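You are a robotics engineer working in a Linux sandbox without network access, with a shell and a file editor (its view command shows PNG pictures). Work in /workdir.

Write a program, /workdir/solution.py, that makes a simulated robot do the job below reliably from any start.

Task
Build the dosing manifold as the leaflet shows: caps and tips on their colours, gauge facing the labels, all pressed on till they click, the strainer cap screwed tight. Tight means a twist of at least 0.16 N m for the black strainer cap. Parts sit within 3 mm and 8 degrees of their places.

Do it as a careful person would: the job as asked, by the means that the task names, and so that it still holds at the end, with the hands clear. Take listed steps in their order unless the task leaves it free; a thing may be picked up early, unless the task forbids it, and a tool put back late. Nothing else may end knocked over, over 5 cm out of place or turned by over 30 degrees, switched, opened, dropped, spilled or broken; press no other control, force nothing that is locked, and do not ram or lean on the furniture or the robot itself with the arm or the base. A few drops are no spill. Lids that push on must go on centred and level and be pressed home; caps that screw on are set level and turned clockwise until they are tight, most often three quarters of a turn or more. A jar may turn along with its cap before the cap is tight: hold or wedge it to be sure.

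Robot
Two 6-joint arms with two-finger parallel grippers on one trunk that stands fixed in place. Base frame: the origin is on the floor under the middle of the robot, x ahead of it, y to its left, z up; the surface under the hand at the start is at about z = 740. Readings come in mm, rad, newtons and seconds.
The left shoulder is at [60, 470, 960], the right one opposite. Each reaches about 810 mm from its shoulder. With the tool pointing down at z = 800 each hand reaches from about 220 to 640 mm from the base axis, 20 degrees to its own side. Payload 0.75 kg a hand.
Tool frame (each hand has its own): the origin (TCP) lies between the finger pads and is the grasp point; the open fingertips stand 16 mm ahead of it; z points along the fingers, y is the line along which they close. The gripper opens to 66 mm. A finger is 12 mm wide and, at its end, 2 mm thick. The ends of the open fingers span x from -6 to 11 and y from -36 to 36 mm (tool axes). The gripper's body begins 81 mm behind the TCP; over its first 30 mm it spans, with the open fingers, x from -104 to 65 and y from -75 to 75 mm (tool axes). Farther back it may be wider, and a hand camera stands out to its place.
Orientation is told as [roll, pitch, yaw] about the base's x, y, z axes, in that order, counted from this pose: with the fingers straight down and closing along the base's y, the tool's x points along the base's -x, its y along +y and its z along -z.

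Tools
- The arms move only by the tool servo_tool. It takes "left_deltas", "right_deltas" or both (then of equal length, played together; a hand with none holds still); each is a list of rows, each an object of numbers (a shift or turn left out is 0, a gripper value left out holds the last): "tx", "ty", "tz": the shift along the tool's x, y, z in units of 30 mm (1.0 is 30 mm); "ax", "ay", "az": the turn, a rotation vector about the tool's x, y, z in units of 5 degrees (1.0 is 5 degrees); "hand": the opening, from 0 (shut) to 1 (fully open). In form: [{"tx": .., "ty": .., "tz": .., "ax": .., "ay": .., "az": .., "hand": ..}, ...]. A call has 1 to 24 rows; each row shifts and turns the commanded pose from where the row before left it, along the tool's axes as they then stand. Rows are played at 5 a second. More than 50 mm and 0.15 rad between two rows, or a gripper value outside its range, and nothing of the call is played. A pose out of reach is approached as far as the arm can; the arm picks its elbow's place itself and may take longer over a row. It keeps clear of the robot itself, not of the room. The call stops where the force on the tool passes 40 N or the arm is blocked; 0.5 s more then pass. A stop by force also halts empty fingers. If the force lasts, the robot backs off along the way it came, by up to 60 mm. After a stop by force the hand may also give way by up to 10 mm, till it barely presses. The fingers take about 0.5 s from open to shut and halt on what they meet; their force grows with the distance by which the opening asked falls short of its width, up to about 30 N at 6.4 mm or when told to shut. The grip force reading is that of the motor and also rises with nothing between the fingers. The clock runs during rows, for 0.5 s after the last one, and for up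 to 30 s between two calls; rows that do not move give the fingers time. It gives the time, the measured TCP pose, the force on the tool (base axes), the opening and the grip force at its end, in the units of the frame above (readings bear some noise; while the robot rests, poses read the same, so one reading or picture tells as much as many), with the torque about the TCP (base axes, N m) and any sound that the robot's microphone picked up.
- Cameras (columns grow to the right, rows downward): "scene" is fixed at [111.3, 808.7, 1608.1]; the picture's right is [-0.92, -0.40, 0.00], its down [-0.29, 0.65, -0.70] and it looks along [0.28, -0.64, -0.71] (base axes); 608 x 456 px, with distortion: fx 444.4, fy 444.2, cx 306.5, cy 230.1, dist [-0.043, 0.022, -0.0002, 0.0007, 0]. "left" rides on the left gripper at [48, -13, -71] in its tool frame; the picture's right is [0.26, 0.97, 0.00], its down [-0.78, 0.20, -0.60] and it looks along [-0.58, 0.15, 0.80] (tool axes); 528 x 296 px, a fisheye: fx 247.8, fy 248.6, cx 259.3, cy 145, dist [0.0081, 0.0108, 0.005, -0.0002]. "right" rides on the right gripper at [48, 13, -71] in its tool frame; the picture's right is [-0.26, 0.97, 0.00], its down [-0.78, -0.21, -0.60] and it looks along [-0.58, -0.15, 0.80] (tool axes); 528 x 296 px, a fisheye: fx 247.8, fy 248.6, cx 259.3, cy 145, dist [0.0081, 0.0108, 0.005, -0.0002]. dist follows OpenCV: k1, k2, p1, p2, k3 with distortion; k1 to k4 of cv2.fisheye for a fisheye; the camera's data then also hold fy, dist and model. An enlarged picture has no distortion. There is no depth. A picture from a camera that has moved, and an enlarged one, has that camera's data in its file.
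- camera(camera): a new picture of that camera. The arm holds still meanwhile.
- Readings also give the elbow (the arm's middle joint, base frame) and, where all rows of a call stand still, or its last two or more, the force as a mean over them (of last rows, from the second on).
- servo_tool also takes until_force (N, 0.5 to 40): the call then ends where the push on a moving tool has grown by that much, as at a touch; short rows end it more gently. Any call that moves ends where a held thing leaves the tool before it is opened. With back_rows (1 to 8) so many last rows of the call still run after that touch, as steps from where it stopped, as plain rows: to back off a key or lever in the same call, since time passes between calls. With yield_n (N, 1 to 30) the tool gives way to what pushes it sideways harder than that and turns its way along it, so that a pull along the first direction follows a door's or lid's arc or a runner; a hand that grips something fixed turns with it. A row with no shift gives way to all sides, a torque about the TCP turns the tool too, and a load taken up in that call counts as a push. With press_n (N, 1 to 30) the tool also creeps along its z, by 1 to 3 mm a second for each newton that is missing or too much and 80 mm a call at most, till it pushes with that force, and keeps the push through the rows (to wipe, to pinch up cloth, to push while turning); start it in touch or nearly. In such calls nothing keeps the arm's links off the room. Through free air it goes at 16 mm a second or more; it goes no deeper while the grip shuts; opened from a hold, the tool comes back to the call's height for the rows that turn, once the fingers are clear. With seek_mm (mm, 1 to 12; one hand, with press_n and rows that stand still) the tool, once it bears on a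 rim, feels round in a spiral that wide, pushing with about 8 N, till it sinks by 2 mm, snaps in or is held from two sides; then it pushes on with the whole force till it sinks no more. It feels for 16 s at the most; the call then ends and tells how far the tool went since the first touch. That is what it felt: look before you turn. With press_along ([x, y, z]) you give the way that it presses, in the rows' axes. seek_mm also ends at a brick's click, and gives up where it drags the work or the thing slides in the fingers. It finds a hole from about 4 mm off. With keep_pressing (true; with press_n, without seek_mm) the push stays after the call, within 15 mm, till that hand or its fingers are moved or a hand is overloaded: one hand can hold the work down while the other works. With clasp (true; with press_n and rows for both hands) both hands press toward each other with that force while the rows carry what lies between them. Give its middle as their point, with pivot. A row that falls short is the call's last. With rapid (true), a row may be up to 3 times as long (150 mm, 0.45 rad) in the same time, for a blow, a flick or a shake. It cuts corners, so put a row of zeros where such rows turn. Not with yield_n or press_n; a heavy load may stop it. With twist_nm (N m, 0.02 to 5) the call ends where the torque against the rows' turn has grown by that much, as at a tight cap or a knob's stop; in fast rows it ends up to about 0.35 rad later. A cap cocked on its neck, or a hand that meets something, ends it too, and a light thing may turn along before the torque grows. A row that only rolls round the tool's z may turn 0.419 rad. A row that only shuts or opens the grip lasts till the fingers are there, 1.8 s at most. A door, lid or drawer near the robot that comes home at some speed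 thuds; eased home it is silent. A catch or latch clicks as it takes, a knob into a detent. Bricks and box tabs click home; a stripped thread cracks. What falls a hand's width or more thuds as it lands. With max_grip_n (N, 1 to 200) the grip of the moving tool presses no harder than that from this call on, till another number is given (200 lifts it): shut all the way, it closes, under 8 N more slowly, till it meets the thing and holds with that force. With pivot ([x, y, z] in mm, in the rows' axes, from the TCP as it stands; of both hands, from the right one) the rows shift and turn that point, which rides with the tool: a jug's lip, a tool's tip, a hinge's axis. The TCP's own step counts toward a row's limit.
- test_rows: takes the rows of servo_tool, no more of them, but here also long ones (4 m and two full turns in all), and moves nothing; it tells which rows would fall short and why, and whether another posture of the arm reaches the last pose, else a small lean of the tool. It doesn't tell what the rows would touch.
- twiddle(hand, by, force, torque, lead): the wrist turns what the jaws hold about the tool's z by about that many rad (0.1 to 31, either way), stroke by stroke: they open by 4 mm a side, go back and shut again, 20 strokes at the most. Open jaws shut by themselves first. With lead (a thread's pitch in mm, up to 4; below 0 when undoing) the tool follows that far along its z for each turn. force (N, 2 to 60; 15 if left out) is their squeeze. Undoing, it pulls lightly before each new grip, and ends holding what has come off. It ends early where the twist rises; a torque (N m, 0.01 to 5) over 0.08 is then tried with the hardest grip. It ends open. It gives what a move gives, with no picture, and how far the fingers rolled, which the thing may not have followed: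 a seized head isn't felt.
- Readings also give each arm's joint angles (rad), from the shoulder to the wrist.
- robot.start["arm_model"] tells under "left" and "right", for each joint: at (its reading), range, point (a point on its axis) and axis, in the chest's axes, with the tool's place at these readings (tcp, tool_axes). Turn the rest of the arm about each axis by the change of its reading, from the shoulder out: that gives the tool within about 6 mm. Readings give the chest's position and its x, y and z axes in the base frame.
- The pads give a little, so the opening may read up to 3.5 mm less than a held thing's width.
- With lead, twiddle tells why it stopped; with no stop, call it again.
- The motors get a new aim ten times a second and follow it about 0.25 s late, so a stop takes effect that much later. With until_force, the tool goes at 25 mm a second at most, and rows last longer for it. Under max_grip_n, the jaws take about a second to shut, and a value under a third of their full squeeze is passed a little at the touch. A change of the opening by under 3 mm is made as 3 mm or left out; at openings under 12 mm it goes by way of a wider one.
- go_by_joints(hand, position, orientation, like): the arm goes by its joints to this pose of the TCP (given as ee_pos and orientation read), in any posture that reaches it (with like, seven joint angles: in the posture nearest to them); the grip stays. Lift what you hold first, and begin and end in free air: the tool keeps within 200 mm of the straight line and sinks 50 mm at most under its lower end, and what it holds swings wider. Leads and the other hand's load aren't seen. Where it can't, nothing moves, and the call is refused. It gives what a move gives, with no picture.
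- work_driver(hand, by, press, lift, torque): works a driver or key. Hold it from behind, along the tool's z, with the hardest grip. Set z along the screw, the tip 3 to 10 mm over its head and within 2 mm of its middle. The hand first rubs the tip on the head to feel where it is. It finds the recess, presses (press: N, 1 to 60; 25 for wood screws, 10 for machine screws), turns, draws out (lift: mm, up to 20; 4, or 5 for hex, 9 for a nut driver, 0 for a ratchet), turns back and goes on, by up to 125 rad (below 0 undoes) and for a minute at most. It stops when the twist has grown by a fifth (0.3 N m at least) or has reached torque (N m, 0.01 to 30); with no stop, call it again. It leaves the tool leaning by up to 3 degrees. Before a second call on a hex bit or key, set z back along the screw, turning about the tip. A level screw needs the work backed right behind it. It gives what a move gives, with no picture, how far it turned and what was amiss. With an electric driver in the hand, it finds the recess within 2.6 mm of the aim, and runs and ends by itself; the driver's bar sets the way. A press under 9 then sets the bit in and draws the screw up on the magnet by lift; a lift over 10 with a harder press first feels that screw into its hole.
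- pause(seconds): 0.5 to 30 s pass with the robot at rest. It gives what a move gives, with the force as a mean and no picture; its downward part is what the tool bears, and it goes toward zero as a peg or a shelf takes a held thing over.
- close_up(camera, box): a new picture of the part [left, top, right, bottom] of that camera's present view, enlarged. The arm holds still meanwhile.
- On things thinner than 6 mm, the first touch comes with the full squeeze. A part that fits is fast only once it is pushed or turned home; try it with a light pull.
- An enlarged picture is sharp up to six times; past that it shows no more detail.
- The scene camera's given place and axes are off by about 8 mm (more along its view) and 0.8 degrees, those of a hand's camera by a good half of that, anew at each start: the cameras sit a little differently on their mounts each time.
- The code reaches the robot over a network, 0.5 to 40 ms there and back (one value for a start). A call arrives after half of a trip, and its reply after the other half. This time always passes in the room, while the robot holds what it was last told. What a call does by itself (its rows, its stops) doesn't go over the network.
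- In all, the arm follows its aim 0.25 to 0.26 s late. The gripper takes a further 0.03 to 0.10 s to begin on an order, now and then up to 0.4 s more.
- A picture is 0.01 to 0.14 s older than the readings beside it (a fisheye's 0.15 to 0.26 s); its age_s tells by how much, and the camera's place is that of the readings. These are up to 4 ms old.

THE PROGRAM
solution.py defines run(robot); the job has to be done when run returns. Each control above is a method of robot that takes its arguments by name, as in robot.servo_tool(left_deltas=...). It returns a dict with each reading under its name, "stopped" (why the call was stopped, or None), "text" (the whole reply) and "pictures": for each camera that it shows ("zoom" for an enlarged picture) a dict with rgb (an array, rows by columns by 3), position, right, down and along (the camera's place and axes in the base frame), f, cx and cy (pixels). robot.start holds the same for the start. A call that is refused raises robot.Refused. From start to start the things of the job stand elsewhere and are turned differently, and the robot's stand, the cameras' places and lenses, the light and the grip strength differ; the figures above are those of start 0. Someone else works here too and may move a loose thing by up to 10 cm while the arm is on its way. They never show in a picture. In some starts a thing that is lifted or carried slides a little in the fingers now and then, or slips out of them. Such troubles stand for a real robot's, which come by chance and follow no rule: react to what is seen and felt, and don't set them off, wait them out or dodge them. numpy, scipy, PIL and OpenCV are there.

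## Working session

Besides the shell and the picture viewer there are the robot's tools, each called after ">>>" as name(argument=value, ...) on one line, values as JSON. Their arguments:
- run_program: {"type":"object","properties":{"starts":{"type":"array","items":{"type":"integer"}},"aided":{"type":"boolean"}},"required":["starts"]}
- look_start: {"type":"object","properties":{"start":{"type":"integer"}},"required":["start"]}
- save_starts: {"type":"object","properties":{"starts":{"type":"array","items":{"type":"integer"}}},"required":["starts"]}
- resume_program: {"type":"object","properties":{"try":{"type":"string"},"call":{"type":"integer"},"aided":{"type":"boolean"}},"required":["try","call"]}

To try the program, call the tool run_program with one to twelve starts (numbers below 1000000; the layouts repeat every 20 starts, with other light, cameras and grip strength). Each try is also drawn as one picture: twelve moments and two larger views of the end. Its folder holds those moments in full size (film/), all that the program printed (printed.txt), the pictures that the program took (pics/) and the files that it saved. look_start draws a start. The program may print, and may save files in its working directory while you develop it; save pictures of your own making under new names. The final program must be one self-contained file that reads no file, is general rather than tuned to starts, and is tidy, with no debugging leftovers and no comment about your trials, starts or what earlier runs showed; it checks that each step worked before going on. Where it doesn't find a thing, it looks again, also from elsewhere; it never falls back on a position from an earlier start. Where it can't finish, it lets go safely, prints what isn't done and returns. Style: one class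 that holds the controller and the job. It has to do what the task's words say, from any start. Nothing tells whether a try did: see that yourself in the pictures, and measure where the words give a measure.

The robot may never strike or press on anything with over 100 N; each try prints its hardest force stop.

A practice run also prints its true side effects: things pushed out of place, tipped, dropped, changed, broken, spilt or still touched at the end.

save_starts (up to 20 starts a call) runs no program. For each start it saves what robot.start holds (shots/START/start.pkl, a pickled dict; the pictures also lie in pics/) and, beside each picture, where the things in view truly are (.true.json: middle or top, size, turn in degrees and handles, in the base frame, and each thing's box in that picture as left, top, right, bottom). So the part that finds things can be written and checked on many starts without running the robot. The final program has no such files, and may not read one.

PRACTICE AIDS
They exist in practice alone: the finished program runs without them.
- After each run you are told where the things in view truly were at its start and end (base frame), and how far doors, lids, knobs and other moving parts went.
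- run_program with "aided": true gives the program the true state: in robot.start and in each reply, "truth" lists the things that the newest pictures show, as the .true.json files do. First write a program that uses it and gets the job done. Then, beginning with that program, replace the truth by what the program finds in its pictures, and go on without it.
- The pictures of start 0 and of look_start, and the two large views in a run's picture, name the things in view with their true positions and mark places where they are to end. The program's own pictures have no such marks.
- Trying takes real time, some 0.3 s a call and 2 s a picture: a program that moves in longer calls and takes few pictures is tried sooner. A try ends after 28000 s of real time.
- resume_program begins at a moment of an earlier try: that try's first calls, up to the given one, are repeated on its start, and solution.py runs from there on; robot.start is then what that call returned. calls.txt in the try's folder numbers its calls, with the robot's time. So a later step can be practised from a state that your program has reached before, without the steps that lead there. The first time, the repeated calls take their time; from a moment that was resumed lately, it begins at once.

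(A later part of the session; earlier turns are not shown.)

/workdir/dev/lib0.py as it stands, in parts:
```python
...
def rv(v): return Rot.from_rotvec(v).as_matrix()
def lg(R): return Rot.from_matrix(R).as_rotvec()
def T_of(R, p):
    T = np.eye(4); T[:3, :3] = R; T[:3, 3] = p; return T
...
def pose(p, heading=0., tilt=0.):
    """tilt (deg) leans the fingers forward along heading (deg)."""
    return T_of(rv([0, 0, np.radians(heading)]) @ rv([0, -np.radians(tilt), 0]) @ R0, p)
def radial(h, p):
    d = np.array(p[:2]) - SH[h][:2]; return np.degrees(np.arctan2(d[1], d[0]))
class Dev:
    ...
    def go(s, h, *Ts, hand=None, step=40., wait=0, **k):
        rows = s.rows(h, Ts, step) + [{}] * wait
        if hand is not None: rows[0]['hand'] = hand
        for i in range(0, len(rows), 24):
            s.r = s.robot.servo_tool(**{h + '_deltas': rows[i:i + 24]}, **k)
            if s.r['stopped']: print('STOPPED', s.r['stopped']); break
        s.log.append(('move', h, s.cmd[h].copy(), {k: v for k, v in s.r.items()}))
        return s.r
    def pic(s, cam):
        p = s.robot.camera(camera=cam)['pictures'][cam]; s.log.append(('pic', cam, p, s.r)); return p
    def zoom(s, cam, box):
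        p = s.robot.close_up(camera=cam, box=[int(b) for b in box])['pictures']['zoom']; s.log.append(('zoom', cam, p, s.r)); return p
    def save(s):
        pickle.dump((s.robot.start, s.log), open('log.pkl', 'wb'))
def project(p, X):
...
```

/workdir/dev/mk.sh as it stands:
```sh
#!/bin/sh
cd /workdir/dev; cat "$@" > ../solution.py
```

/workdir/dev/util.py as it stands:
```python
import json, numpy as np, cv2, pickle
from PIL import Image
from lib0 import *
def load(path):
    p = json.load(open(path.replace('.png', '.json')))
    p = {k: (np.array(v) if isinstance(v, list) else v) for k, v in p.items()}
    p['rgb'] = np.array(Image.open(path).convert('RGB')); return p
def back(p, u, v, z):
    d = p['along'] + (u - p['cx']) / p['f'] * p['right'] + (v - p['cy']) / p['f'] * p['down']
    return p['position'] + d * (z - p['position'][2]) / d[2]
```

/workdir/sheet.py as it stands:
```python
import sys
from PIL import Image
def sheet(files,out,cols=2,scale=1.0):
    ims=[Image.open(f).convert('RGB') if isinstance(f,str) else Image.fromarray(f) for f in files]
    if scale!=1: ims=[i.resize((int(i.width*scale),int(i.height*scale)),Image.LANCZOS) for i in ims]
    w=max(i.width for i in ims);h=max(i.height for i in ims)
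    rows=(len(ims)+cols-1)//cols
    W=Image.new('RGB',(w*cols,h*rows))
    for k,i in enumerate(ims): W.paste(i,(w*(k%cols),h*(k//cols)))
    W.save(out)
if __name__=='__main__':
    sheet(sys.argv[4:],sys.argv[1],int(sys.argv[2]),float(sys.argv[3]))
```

View /tmp/a.png

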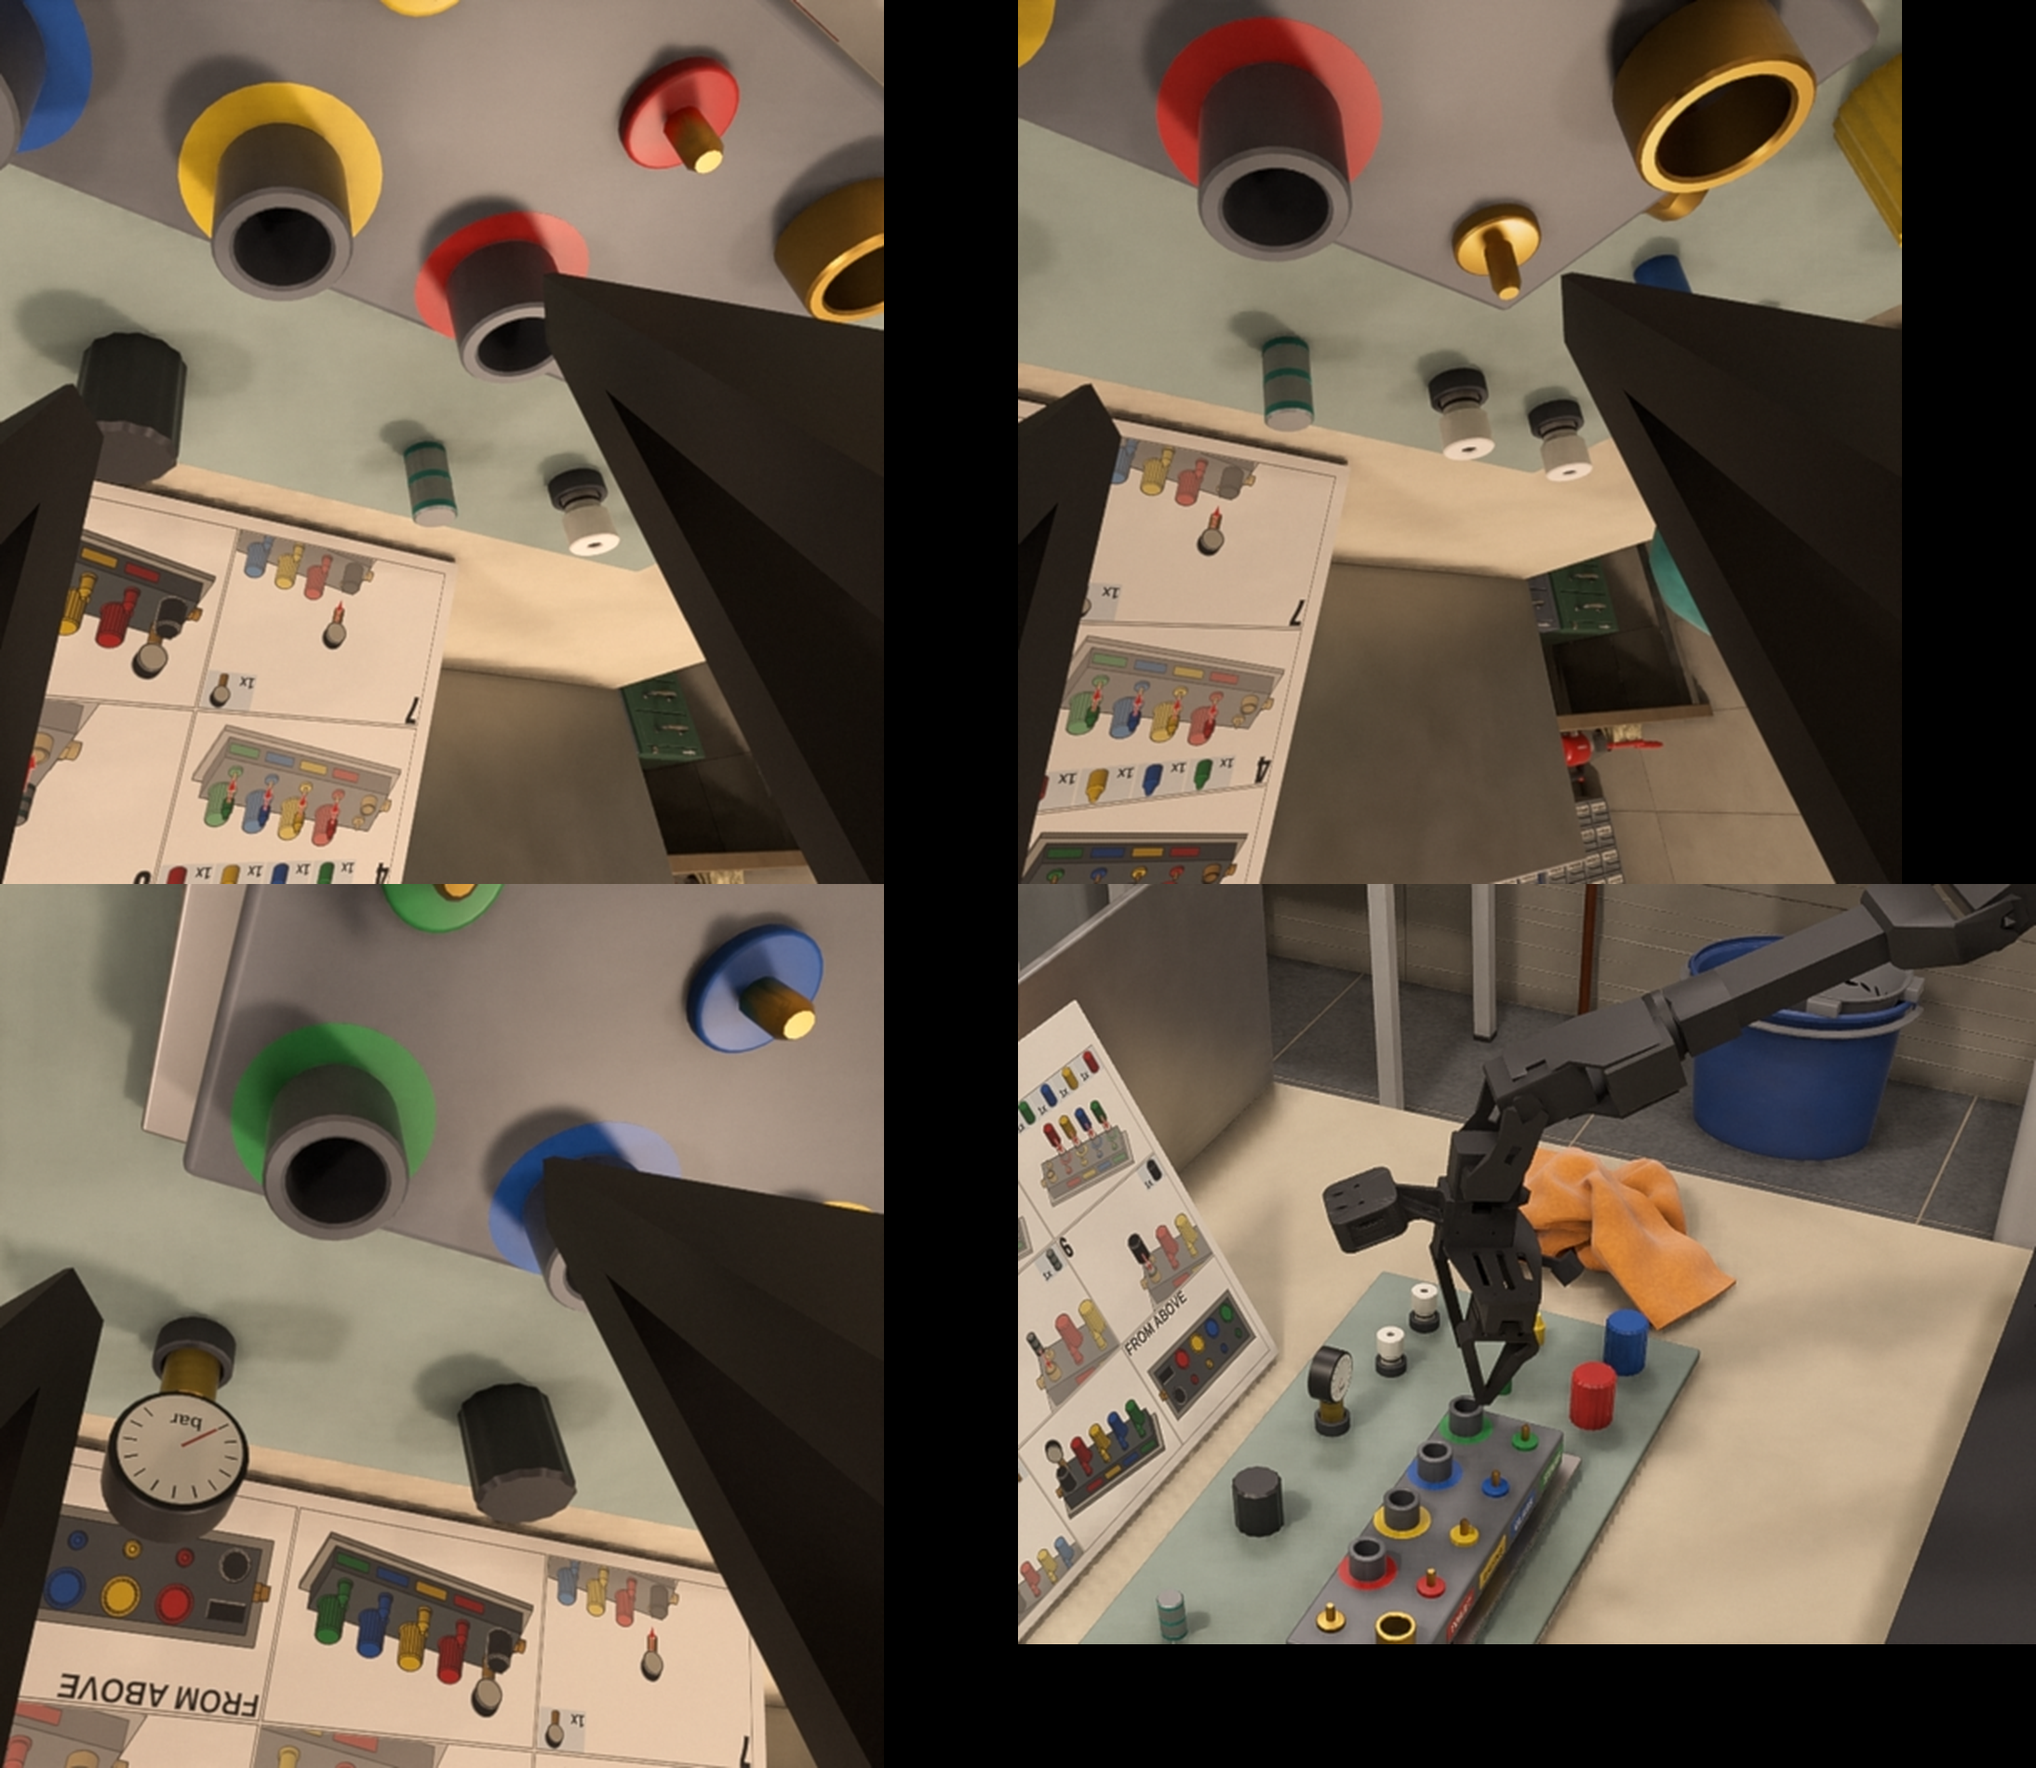

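```bash
cd /workdir/dev; cat > e2.py <<'EOF'
def run(robot):
    d = Dev(robot)
    def scene_zoom(P, half):
        u, v = project(robot.start['pictures']['scene'], P)[0]
        d.zoom('scene', [max(0,u - half*4/3), max(0,v - half), min(608,u + half*4/3), min(456,v + half)])
    def hz(h, P, half):
        p = d.pic(h); u, v = project(p, P)[0]
        u = np.clip(u, half, 528-half); v = np.clip(v, half, 296-half)
        d.zoom(h, [u-half, v-half, u+half, v+half])
    for h, sg in (('left', 1), ('right', -1)):
        p = d.cmd[h][:3, 3].copy(); p[2] = max(p[2], 1170 if abs(p[1]) > 450 else 0) + 1
        d.go(h, pose(p, 0, 0), pose([300, sg*330, max(p[2],1050)], 0, 0), pose([300, sg*300, 950], -sg*35, 0))
    for h, sg in (('left', 1), ('right', -1)):
        d.go(h, pose([270, sg*150, 850], -sg*80, 0))
        for w in (1., .7, .45, .2, 0.):
            r = d.go(h, d.cmd[h], hand=w, wait=4); print(h, w, r[h+'_width'], r[h+'_gripper_force'])
            d.zoom(h, [130, 18, 390, 278])
        d.pic(h)
        d.go(h, pose([300, sg*300, 950], -sg*35, 0), hand=1.)
    h = 'right'
    for P, tilt, Q, half in [([450,-350,830], 20, [450,-350,775], 80), ([515,-355,800], 30, [525,-350,765], 50), ([590,-340,810], 30, [615,-335,768], 55), ([590,-200,850], 30, [625,-185,785], 80), ([570,-100,870], 40, [625,-65,770], 60), ([450,-130,900], 0, [490,-110,795], 130), ([440,-60,880], 15, [490,-50,795], 130), ([440,10,880], 30, [490,30,795], 110), ([466,-60,830], 20, [466,-62,800], 50), ([500,-130,840], 20, [512,-118,805], 80)]:
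        T = pose(P, radial(h, P), tilt); U = T.copy(); U[2,3] = 900; V = d.cmd[h].copy(); V[2,3] = max(900, V[2,3])
        r = d.go(h, V, U, T, wait=2)
        print(P, r[h+'_ee_pos'], r[h+'_orientation'], r[h+'_contact_force'])
        hz(h, Q, half)
    d.go(h, pose([450, -160, 930], 35, 0), pose([300, -300, 950], 35, 0))
    h = 'left'
    for P, tilt, Q, half in [([450,220,830], 20, [450,220,775], 80), ([515,225,800], 30, [525,220,765], 50), ([590,215,810], 30, [615,205,768], 55), ([590,90,830], 40, [625,60,768], 50), ([450,60,900], 0, [490,30,795], 130), ([460,60,850], 20, [490,50,800], 110), ([460,-20,880], 30, [490,-50,795], 130)]:
        T = pose(P, radial(h, P), tilt); U = T.copy(); U[2,3] = 900; V = d.cmd[h].copy(); V[2,3] = max(900, V[2,3])
        r = d.go(h, V, U, T, wait=2)
        print(P, r[h+'_ee_pos'], r[h+'_orientation'], r[h+'_contact_force'])
        hz(h, Q, half)
    scene_zoom(np.array([440,0,920.]), 60)
    d.save()
EOF
./mk.sh lib0.py e2.py
```

```text
(no output)
```

>>> run_program(starts=[10])

```text
start 10: the program ran to its end; ended at 76 s after 81 calls; force stops 0; side effects: none; picture: runs/007_start10/film.png
truly, at the start (base frame, mm): white venturi insert middle [615.0, 205.0, 766.0], turned -90.0 degrees; white venturi insert middle [615.0, 140.0, 766.0], turned -90.0 degrees; white venturi insert middle [615.0, -270.0, 766.0], turned -90.0 degrees; white venturi insert middle [615.0, -335.0, 766.0], turned -90.0 degrees; steel mesh strainer middle [625.0, 60.0, 766.0], turned -90.0 degrees; red valve cap middle [450.0, -275.0, 770.0], turned -90.0 degrees; red metering tip middle [525.0, 220.0, 763.0], turned -90.0 degrees; yellow valve cap middle [450.0, 145.0, 770.0], turned -90.0 degrees; yellow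 metering tip middle [525.0, -350.0, 763.0], turned -90.0 degrees; blue valve cap middle [450.0, -350.0, 770.0], turned -90.0 degrees; blue metering tip middle [525.0, 150.0, 763.0], turned -90.0 degrees; green valve cap middle [450.0, 220.0, 770.0], turned -90.0 degrees; green metering tip middle [525.0, -280.0, 763.0], turned -90.0 degrees; black strainer cap middle [625.0, -65.0, 769.0], turned -90.0 degrees; pressure gauge middle [625.0, -185.0, 784.0], turned -90.0 degrees; orange towel middle [542.0, -520.0, 763.0], its own corners [[518.0, -564.0, 743.0], [651.0, -635.0, 751.0], [655.0, -569.0, 765.0], [405.0, -508.0, 743.0]], 26% lying open
truly, at the end (base frame, mm): white venturi insert middle [615.0, 205.0, 766.0], turned -90.0 degrees; white venturi insert middle [615.0, 140.0, 766.0], turned -90.0 degrees; white venturi insert middle [615.0, -270.0, 766.0], turned -90.0 degrees; white venturi insert middle [615.0, -335.0, 766.0], turned -90.0 degrees; steel mesh strainer middle [625.0, 60.0, 766.0], turned -90.0 degrees; red valve cap middle [450.0, -275.0, 770.0], turned -90.0 degrees; red metering tip middle [525.0, 220.0, 763.0], turned -90.0 degrees; yellow valve cap middle [450.0, 145.0, 770.0], turned -90.0 degrees; yellow metering tip middle [525.0, -350.0, 763.0], turned -90.0 degrees; blue valve cap middle [450.0, -350.0, 770.0], turned -90.0 degrees; blue metering tip middle [525.0, 150.0, 763.0], turned -90.0 degrees; green valve cap middle [450.0, 220.0, 770.0], turned -90.0 degrees; green metering tip middle [525.0, -280.0, 763.0], turned -90.0 degrees; black strainer cap middle [625.0, -65.0, 769.0], turned -90.0 degrees; pressure gauge middle [625.0, -185.0, 784.0], turned -90.0 degrees; manifold block middle [490.0, -62.0, 780.0], turned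 -90.0 degrees
left 1.0 66.0 0.0
left 0.7 46.1 0.0
left 0.45 30.0 0.0
left 0.2 13.0 0.0
left 0.0 0.0 23.7
right 1.0 66.0 0.0
right 0.7 46.1 0.2
right 0.45 30.0 0.0
right 0.2 13.0 0.1
right 0.0 0.0 24.2
[450, -350, 830] [452.1, -347.6, 835.1] [0.004, -0.356, 0.296] [1.0, 1.5, 4.9]
[515, -355, 800] [517.6, -353.1, 806.8] [0.004, -0.53, 0.248] [2.1, 1.3, 4.7]
[590, -340, 810] [592.4, -337.6, 815.5] [0.004, -0.532, 0.241] [1.1, 1.9, 4.8]
[590, -200, 850] [592.4, -198.1, 856.4] [-0.003, -0.532, 0.476] [2.3, 1.6, 5.2]
[570, -100, 870] [571.3, -98.3, 876.4] [-0.002, -0.703, 0.63] [2.2, 0.6, 4.6]
[450, -130, 900] [450.5, -132.2, 901.7] [-0.005, 0.002, 0.717] [-12.5, -10.8, -1.7]
[440, -60, 880] [442.7, -59.4, 882.7] [-0.007, -0.262, 0.824] [4.0, 2.9, 3.6]
[440, 10, 880] [443.0, 9.9, 884.4] [-0.007, -0.525, 0.902] [2.8, 2.2, 4.5]
[466, -60, 830] [469.9, -60.8, 834.8] [-0.004, -0.356, 0.791] [1.5, 2.8, 4.9]
[500, -130, 840] [502.7, -130.6, 845.4] [-0.005, -0.354, 0.659] [2.4, 1.0, 5.7]
[450, 220, 830] [452.5, 221.1, 830.7] [0.019, -0.348, -0.583] [0.6, -1.2, 4.9]
[515, 225, 800] [517.1, 227.4, 801.0] [0.017, -0.52, -0.501] [1.4, -0.5, 5.0]
[590, 215, 810] [592.7, 216.5, 811.2] [0.017, -0.52, -0.461] [0.6, -0.6, 4.2]
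[590, 90, 830] [591.2, 91.8, 826.6] [0.023, -0.69, -0.635] [1.5, -0.9, 4.1]
[450, 60, 900] [450.3, 63.5, 892.9] [0.023, 0.016, -0.812] [-14.8, 16.6, -2.9]
[460, 60, 850] [461.3, 62.9, 846.8] [0.016, -0.338, -0.808] [-0.1, -1.3, 4.0]
[460, -20, 880] [458.6, -16.1, 872.2] [0.021, -0.499, -0.899] [-6.8, 9.9, 2.7]
```

```bash
cd /workdir; R=$(ls -d runs/* | tail -1); echo $R; ls $R/pics | grep zoom.png | tr '\n' ' '; python3 sheet.py /tmp/b.png 6 0.6 $(ls $R/pics/*zoom.png | tail -18);  python3 sheet.py /tmp/a.png 5 0.6 $(ls $R/pics/*zoom.png | head -10)
```

```text
runs/007_start10
006_zoom.png 009_zoom.png 011_zoom.png 013_zoom.png 016_zoom.png 022_zoom.png 024_zoom.png 026_zoom.png 029_zoom.png 031_zoom.png 037_zoom.png 040_zoom.png 044_zoom.png 047_zoom.png 051_zoom.png 054_zoom.png 057_zoom.png 061_zoom.png 064_zoom.png 067_zoom.png 072_zoom.png 076_zoom.png 079_zoom.png 083_zoom.png 086_zoom.png 090_zoom.png 093_zoom.png 094_zoom.png 
```

View /tmp/b.png

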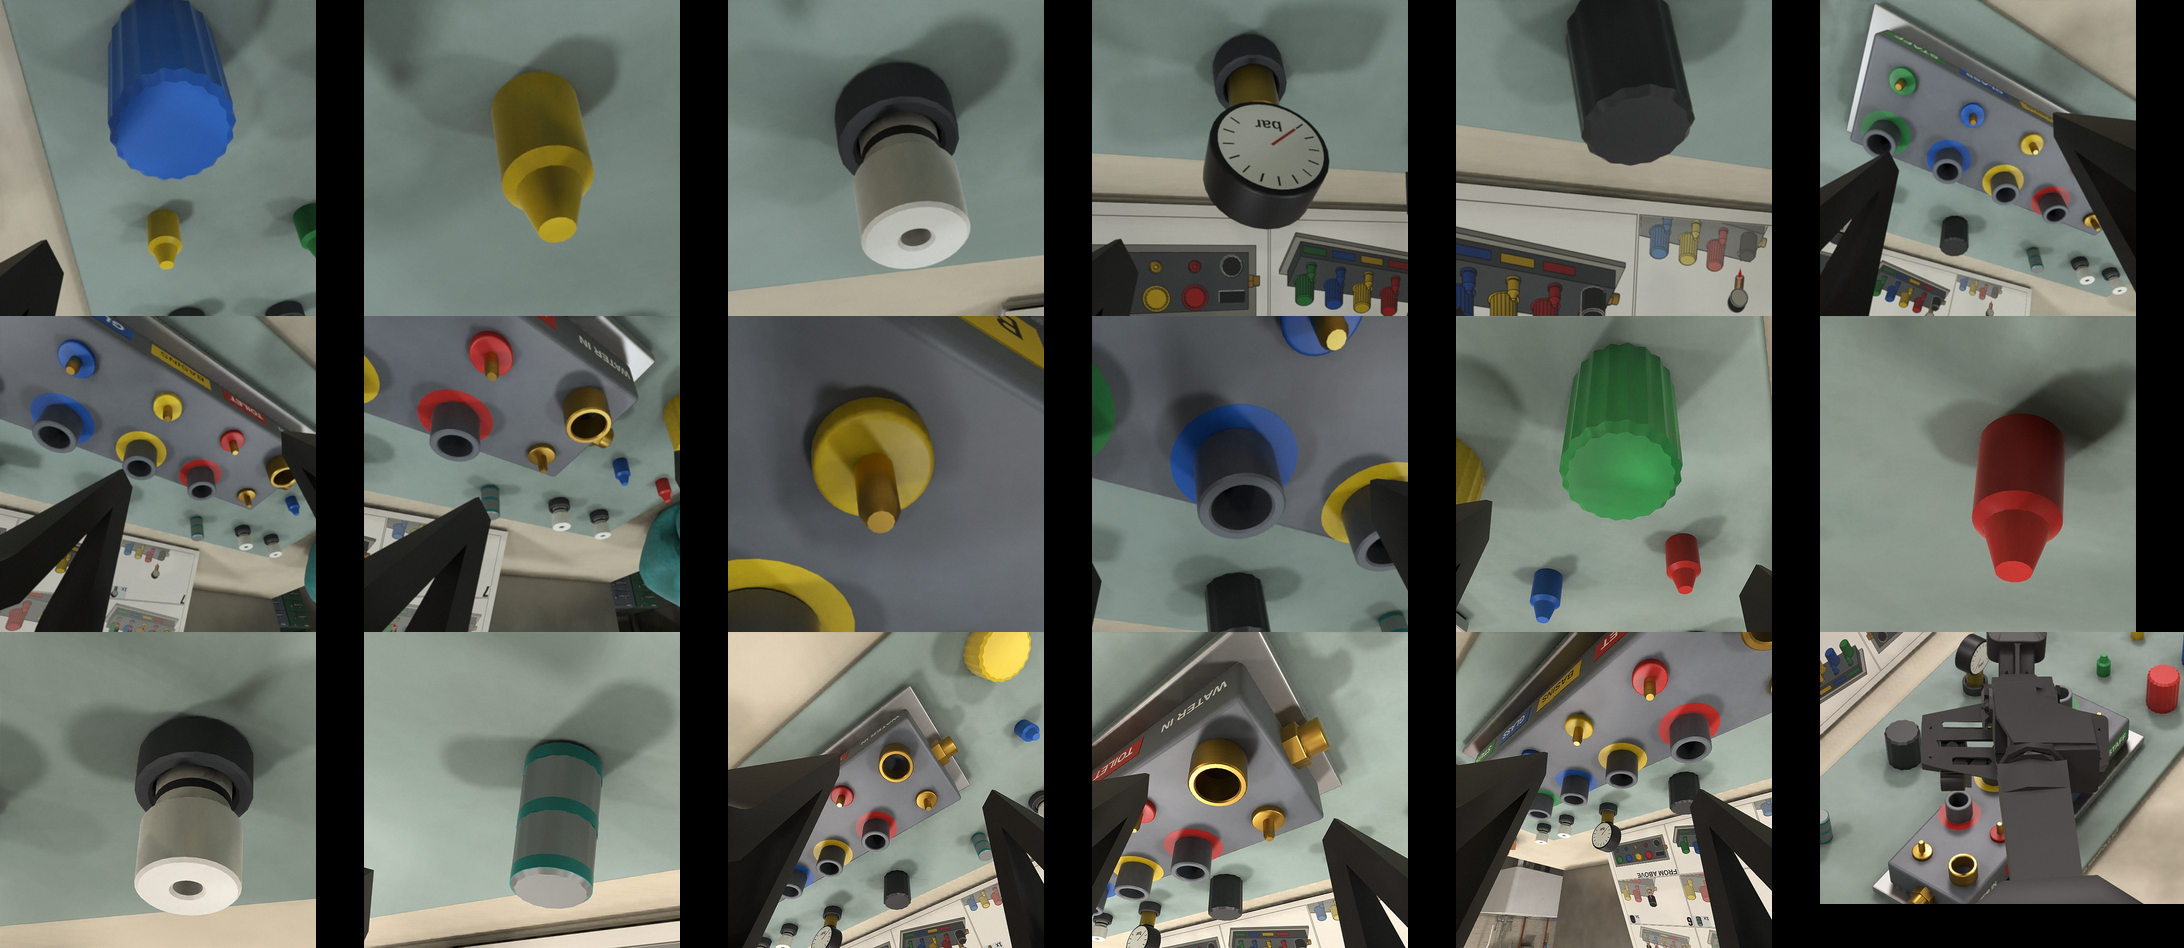

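View /tmp/a.png

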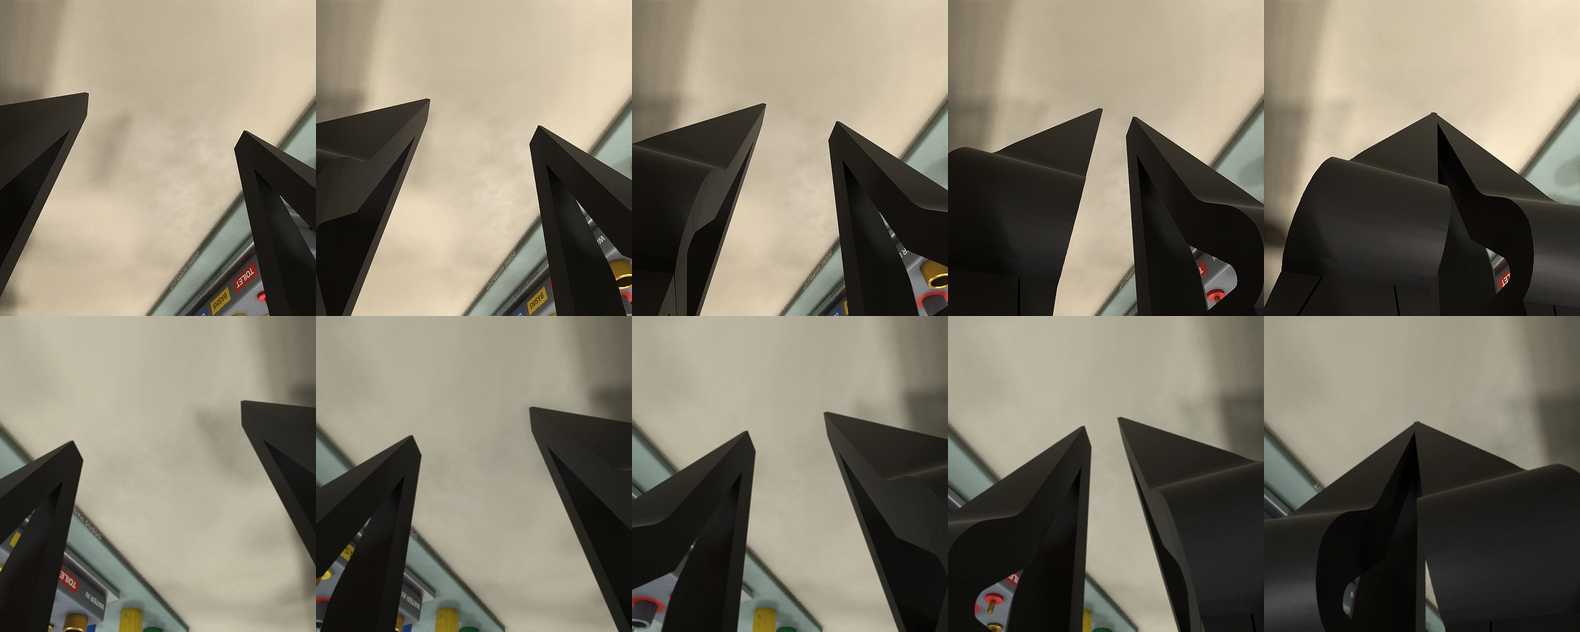

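```bash
cd /workdir/dev; cat > vis0.py <<'EOF'
import cv2
from scipy.ndimage import map_coordinates
# ---- pictures
LAB = np.array([[1, 1, 1] / np.sqrt(3), [1, -1, 0] / np.sqrt(2), [1, 1, -2] / np.sqrt(6)])
RGB = dict(red=(200, 40, 40), yellow=(225, 185, 35), blue=(35, 90, 200), green=(40, 150, 70), brass=(170, 120, 30), teal=(20, 110, 100))
def hue(name):
    c = LAB @ np.log(np.array(RGB[name]) + 15.); c[0] = 0
    return c / np.linalg.norm(c)
DARK, LIGHT, ANY = np.array([1., 0, 0]), np.array([-1., 0, 0]), np.zeros(3)
def inv(T):
    return T_of(T[:3, :3].T, -T[:3, :3].T @ T[:3, 3])
def app(T, P): return P @ T[:3, :3].T + T[:3, 3]
def cam_T(p):
    return T_of(Rot.from_matrix(np.c_[p['right'], p['down'], p['along']]).as_matrix(), p['position'])
def pix(p, X):
    x, y, z = X[..., 0], X[..., 1], X[..., 2]
    r = np.hypot(x, y) + 1e-12
    if p.get('model') == 'fisheye':
        t = np.arctan2(r, z); k = p['dist']; d = t * (1 + k[0]*t**2 + k[1]*t**4 + k[2]*t**6 + k[3]*t**8) / r
    else:
        d = 1 / np.maximum(z, 1.)
        if p.get('model') == 'radial':
            k = p['dist']; q = np.minimum((r * d) ** 2, 1.5); d = d * (1 + k[0]*q + k[1]*q*q + k[4]*q**3)
    return np.stack([p['f'] * x * d + p['cx'], p.get('fy', p['f']) * y * d + p['cy']], -1)
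def feat(p):
    if 'F' not in p:
        p['F'] = (np.log(cv2.GaussianBlur(p['rgb'].astype(np.float32), (0, 0), .7) + 15) @ LAB.T).astype(np.float32)
    return p['F']
def sample(F, uv):
    uv = uv.astype(np.float32); s = uv.shape[:-1]
    uv = uv.reshape(s[0], -1, 2)
    return cv2.remap(F, uv, None, cv2.INTER_LINEAR, borderMode=cv2.BORDER_REPLICATE).reshape(s + F.shape[2:])
def rim(c, r, z, eye, near, far, n=32):
    a = (np.arange(n) + .5) * 2 * np.pi / n
    O = np.c_[np.cos(a), np.sin(a), 0 * a]
    P = np.r_[c[:2], z] + r * O
    front = ((eye - P) * O).sum(1) > 0
    out = []
    for m, cue in ((front, near), (~front, far)):
        if cue is not None:
            out.append(np.c_[P, -O[:, 1], O[:, 0], 0 * a, O, np.tile(cue, (n, 1))][m])
    return np.vstack(out)
def wall(c, r0, z0, r1, z1, eye, cue, n=8):
    e = eye[:2] - c[:2]; D = np.linalg.norm(e); k = (r1 - r0) / (z1 - z0)
    q = (r0 + k * (eye[2] - z0)) / D
    if abs(q) >= 1: return np.zeros((0, 12))
    out = []
    for s in (-1, 1):
        a = np.arctan2(e[1], e[0]) + s * np.arccos(q); O = np.array([np.cos(a), np.sin(a), 0])
        out.append(line(np.r_[c[:2], z0] + r0 * O, np.r_[c[:2], z1] + r1 * O, O, cue, n))
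    return np.vstack(out)
def line(A, B, O, cue, n):
    A, B = np.array(A, float), np.array(B, float)
    t = (np.arange(n)[:, None] + .5) / n
    return np.c_[A + t * (B - A), np.tile(np.r_[(B - A) / np.linalg.norm(B - A), O, cue], (n, 1))]
def hidden(P, eye, solids):
    """solids rows: x y r z0 z1"""
    S = np.array(solids, float).reshape(-1, 5)[None]
    d = (eye - P)[:, None, :]; o = P[:, None, :2] - S[..., :2]
    a = (d[..., :2] ** 2).sum(-1) + 1e-9; b = (o * d[..., :2]).sum(-1); c = (o * o).sum(-1) - (S[..., 2] - .12) ** 2
    disc = b * b - a * c; s = np.sqrt(np.maximum(disc, 0))
    dz = np.where(abs(d[..., 2]) < 1e-9, 1e-9, d[..., 2])
    u0, u1 = (S[..., 3] + .05 - P[:, None, 2]) / dz, (S[..., 4] - .05 - P[:, None, 2]) / dz
    lo = np.maximum(np.maximum((-b - s) / a, np.minimum(u0, u1)), 0); hi = np.minimum(np.minimum((-b + s) / a, np.maximum(u0, u1)), 1)
    return ((disc > 0) & (hi > lo)).any(1)
def frame2d(p, T, E):
    X = app(T, E[:, :3]); R = T[:3, :3]
    u = pix(p, X); t = pix(p, X + .1 * E[:, 3:6] @ R.T) - u; o = pix(p, X + .1 * E[:, 6:9] @ R.T) - u
    n = np.c_[t[:, 1], -t[:, 0]] / (np.linalg.norm(t, axis=1, keepdims=True) + 1e-12)
    n *= np.where((n * o).sum(1) < 0, -1, 1)[:, None]
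    H, W = p['rgb'].shape[:2]
    ok = (X[:, 2] > 20) & (u[:, 0] > 3) & (u[:, 0] < W - 4) & (u[:, 1] > 3) & (u[:, 1] < H - 4)
    return u, n, ok
def strength(G, cue):
    return np.where(cue.any(-1), np.maximum((G * cue).sum(-1), 0), .7 * np.linalg.norm(G, axis=-1))
def match(p, u, n, cue, sig):
    m = int(2.5 * sig + 2); d = np.arange(-m - 1, m + 1.1, .5); t = np.c_[-n[:, 1], n[:, 0]]
    uv = u[:, None, None] + d[None, :, None, None] * n[:, None, None] + np.array([-1.2, 0, 1.2])[None, None, :, None] * t[:, None, None]
    V = sample(feat(p), uv).mean(2)
    S = strength((V[:, 4:] - V[:, :-4]) / 2, cue[:, None]); d = d[2:-2]
    peak = (S[:, 1:-1] >= S[:, :-2]) & (S[:, 1:-1] > S[:, 2:])
    q = S / (S + .06)
    j = (peak * (q[:, 1:-1] ** 2) * np.exp(-.5 * (d[1:-1] / (1.3 * sig)) ** 2)).argmax(1); i = np.arange(len(u))
    a, b, c = S[i, j], S[i, j + 1], S[i, j + 2]
    off = d[j + 1] + .25 * (a - c) / np.minimum(a - 2 * b + c, -1e-9) * peak[i, j]
    return off, peak[i, j] * np.clip((b - .012) / .04, 0, 1)
def fit(p, T, edges, info=None, sigs=(8, 5, 3, 2, 1.2, 1.2), pivot=np.zeros(3)):
    T0 = T.copy(); x = np.zeros(6)
    info = np.diag(1 / np.array([20, 20, 20, .2, .2, .2]) ** 2) if info is None else info
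    for sig in sigs:
        E = edges(inv(T)[:3, 3]); u, n, ok = frame2d(p, T, E); E, u, n = E[ok], u[ok], n[ok]
        if len(E) < 6: return T, 0, None
        off, w = match(p, u, n, E[:, 9:], sig); tgt = u + off[:, None] * n
        for _ in range(3):
            X = app(T, E[:, :3]); u = pix(p, X); r = ((tgt - u) * n).sum(1)
            Jx = np.stack([((pix(p, X + .01 * T[:3, k]) - u) * n).sum(1) / .01 for k in range(3)], 1)
            J = np.c_[Jx, np.cross(E[:, :3] - pivot, Jx)]
            s = max(.35, sig / 3); W = w / (1 + (r / s) ** 2) / (2 * s) ** 2
            H = J.T @ (J * W[:, None]) + info
            dx = np.linalg.solve(H, J.T @ (W * r) - info @ x); x = x + dx
            R = rv(dx[3:]); T = T @ T_of(R, dx[:3] + pivot - R @ pivot)
    return T, (w * (abs(r) < 1.)).mean(), dict(E=E, tgt=tgt, n=n, w=w, r=r, H=H)
def coarse(p, T, edges, reach, rolls=(0,), scales=(1,), step=3):
    F = cv2.GaussianBlur(feat(p), (0, 0), step * .6)
    G = np.dstack([cv2.Sobel(F, -1, 1, 0) / 8, cv2.Sobel(F, -1, 0, 1) / 8]) * step
    g = np.arange(-reach, reach + 1, step); D = np.stack(np.meshgrid(g, g), -1).reshape(-1, 2)
    E = edges(inv(T)[:3, 3]); E = E[::max(1, len(E) // 120)]; best = (-1,)
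    H, W = F.shape[:2]
    for a in rolls:
        for s in scales:
            c = app(T, E[:, :3]).mean(0)
            T1 = T_of(rv(c / np.linalg.norm(c) * a), c * (s - 1)) @ T
            u, n, ok = frame2d(p, T1, E); uv = np.rint(u[:, None] + D).astype(int)
            ins = (uv[..., 0] >= 0) & (uv[..., 0] < W) & (uv[..., 1] >= 0) & (uv[..., 1] < H)
            V = G[np.clip(uv[..., 1], 0, H - 1), np.clip(uv[..., 0], 0, W - 1)]
            S = strength(V[..., :3] * n[:, None, :1] + V[..., 3:] * n[:, None, 1:], E[:, None, 9:])
            S = (S / (S + .12) * ins).mean(0); j = S.argmax()
            if S[j] > best[0]: best = (S[j], T1, D[j], c * s)
    sc, T1, d, c = best
    u = pix(p, c); J = np.stack([(pix(p, rv(np.eye(3)[k] * 1e-3) @ c) - u) / 1e-3 for k in range(3)], 1)
    w = np.zeros(3)
    for _ in range(4): w += np.linalg.pinv(J, 1e-2) @ (u + d - pix(p, rv(w) @ c))
    return T_of(rv(w), np.zeros(3)) @ T1, sc
def draw(p, T, E, im=None, k=2, col=(255, 0, 255)):
    im = cv2.resize(p['rgb'], None, fx=k, fy=k, interpolation=cv2.INTER_CUBIC) if im is None else im
    u, n, ok = frame2d(p, T, E)
    for a in u[ok]: cv2.circle(im, tuple(np.rint(((a + .5) * k - .5) * 16).astype(int)), 16, col, -1, cv2.LINE_AA, 4)
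    return im
EOF
cat > geo.py <<'EOF'
from util import *
exec(open('vis0.py').read())
from scipy.optimize import least_squares
import sys; sys.path.insert(0, '..'); from sheet import sheet
G = dict(top=792., xs=512., xb=466., y0=-65., pitch=56., ring=19., sr=12.5, sz=809., sr2=11.8, bore=8.5, dr=9., dz=795., br=2.8, bz=808., br2=2., bz1=805.,
         pr=13.5, pz=806., pbore=11., gr=9., gz=795., gtz=810., gr2=2., gbr=2.8,
         capr=16.7, capz=790., tipr=7.5, tipz=767., tipr2=2.5, tipz2=776., insr=10.5, insr2=9.8, insz=783., holr=12., holz=758., blr=17.7, blz=787., strr=9., strz=781., bx1=534.5, floor=750.)
COL = ['red', 'yellow', 'blue', 'green']
CAPS = dict(red=(450, -275), yellow=(450, 145), blue=(450, -350), green=(450, 220)); TIPS = dict(red=(525, 220), yellow=(525, -350), blue=(525, 150), green=(525, -280))
def model(g, eye, keep=None):
    E = []; S = []; A = np.array
    for i, c in enumerate(COL):
        y = g['y0'] + g['pitch'] * (1 - i); s = A([g['xs'], y]); b = A([g['xb'], y]); h = -hue(c)
        E += [rim(s, g['ring'], g['top'], eye, h, h, 48), rim(s, g['sr'], g['top'], eye, -h, None), wall(s, g['sr'], g['top'], g['sr'], g['sz'] - 1, eye, DARK - h), rim(s, g['bore'], g['sz'], eye, DARK, DARK),
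              rim(b, g['dr'], g['top'], eye, h, None), rim(b, g['dr'], g['dz'], eye, None, h), wall(b, g['br'], g['dz'] + 1, g['br'], g['bz1'], eye, DARK + hue(c), 4), rim(b, g['br2'], g['bz'], eye, LIGHT, None, 16)]
        S += [[*s, g['sr'], g['top'], g['sz'] - .1], [*b, g['dr'], g['top'], g['dz']], [*b, g['br'], g['top'], g['bz'] - 1]]
        s = A(CAPS[c], float); E += [rim(s, g['capr'], g['floor'], eye, h, None), rim(s, g['capr'], g['capz'], eye, None, h), wall(s, g['capr'], 750, g['capr'], 789, eye, h)]; S += [[*s, g['capr'], 750, g['capz']]]
        s = A(TIPS[c], float); E += [rim(s, g['tipr'], g['floor'], eye, h, None), rim(s, g['tipr2'], g['tipz2'], eye, LIGHT, None, 16), wall(s, g['tipr'], 750, g['tipr'], 765, eye, h), rim(s, g['tipr'], g['tipz'], eye, LIGHT, None)]; S += [[*s, g['tipr'], 750, g['tipz']]]
    y = g['y0'] + g['pitch'] * 2; s = A([g['xs'], y]); b = A([g['xb'], y]); h = -hue('brass')
    E += [rim(b, g['pr'], g['top'], eye, h, None), wall(b, g['pr'], g['top'], g['pr'], g['pz'] - 1, eye, h), rim(b, g['pbore'], g['pz'], eye, DARK, DARK),
          rim(s, g['gr'], g['top'], eye, h, None), rim(s, g['gr'], g['gz'], eye, None, h), rim(s, g['gr2'], g['gtz'], eye, LIGHT, None, 16), wall(s, g['gbr'], g['gz'] + 1, g['gbr'], g['bz1'], eye, DARK, 4)]
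    S += [[*b, g['pr'], g['top'], g['pz'] - .1], [*s, g['gr'], g['top'], g['gz']], [*s, g['gbr'], g['top'], g['gtz'] - 1]]
    for y in (205, 140, -270, -335):
        s = A([615., y]); E += [rim(s, g['insr2'], g['insz'], eye, LIGHT, None), wall(s, g['insr'], 770, g['insr'], 782, eye, ANY), rim(s, g['holr'], g['floor'], eye, DARK, None), wall(s, g['holr'], 750, g['holr'], 757, eye, DARK, 4)]; S += [[*s, g['insr'], 768, 782], [*s, g['holr'], 750, g['holz']]]
    s = A([625., -65]); E += [rim(s, g['blr'], g['floor'], eye, DARK, None), wall(s, g['blr'], 750, g['blr'], 786, eye, DARK), rim(s, g['blr'], g['blz'], eye, None, DARK)]; S += [[*s, g['blr'], 750, g['blz']]]
    s = A([625., 60]); E += [rim(s, g['strr'], g['floor'], eye, DARK, None), wall(s, g['strr'], 750, g['strr'], 780, eye, DARK)]; S += [[*s, g['strr'], 750, g['strz']]]
    E = np.vstack(E)
    S += [[x, y, 23, 750, g['top'] - .1] for x in (468, 512) for y in range(-180, 51, 10)]
    return E[~hidden(E[:, :3], eye, S)]
def pics(run):
    st, log = pickle.load(open(f'../runs/{run}/log.pkl', 'rb'))
    return [(e[1], e[2], e[3]) for e in log if e[0] == 'zoom']
if __name__ == '__main__':
    L = [e for e in pics('006_start0')[:9] if e[0] != 'scene'] + [e for e in pics('007_start10')[15:] if e[0] != 'scene']
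    L = [e for i, e in enumerate(L) if i not in (11, 13, 14, 15, 16)]
    ims = []; out = []
    for cam, p, r in L:
        T = inv(cam_T(p)); ed = lambda eye: model(G, eye)
        T1, sc = coarse(p, T, ed, 90, np.radians([-6, -3, 0, 3, 6]), (.85, .92, 1, 1.08), 4)
        T2, q, m = fit(p, T1, ed, pivot=np.array([490, -65, 790.]))
        D = inv(T2) @ T
        print(cam, round(sc, 2), round(q, 2), (inv(T2)[:3, 3] - p['position']).round(1), np.degrees(lg(D[:3, :3])).round(2))
        ims.append(draw(p, T2, ed(inv(T2)[:3, 3]), k=1)); out.append((cam, p, r, T2))
    sheet(ims, '/tmp/a.png', 4, .9); pickle.dump(out, open('/tmp/init.pkl', 'wb'))
EOF
time python3 geo.py
```

```text
right 0.26 0.41 [-0.2  1.9 -9.8] [-2.59  0.81  1.09]
right 0.27 0.43 [-0.7  1.1 -9.5] [-2.53  0.62  1.11]
right 0.22 0.37 [ 2.2  2.5 -7.9] [-2.68  1.32  1.03]
right 0.18 0.36 [ 1.7  2.9 -9.9] [-2.72  0.7   0.91]
right 0.16 0.39 [  3.7   4.2 -10.1] [-2.69  0.81  0.85]
right 0.16 0.27 [ 0.5  0.1 -4.9] [-2.95  0.89  1.67]
right 0.12 0.34 [ 1.1  0.3 -9.8] [-1.41  1.63  0.87]
right 0.15 0.53 [  0.4   1.1 -11.8] [-2.32  0.67  1.03]
right 0.4 0.53 [-0.1 -1.9 -0.7] [1.16 1.16 0.56]
right 0.35 0.51 [ 1.3 -1.8  1.1] [0.69 1.44 0.34]
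right 0.22 0.47 [ 2.  -1.5 -1.7] [0.14 0.42 0.39]
right 0.11 0.4 [ 0.4 -2.4  0.9] [ 0.65  1.14 -0.02]
left 0.31 0.41 [-4.6 -1.2  5.2] [ 2.17 -0.59 -2.49]
left 0.2 0.46 [-6.9  1.5  5.9] [ 2.53 -0.56 -2.94]
left 0.26 0.46 [-5.4  0.9  3.5] [ 2.66 -1.06 -2.74]
real	0m13.681s
user	0m11.554s
sys	0m1.284s
```

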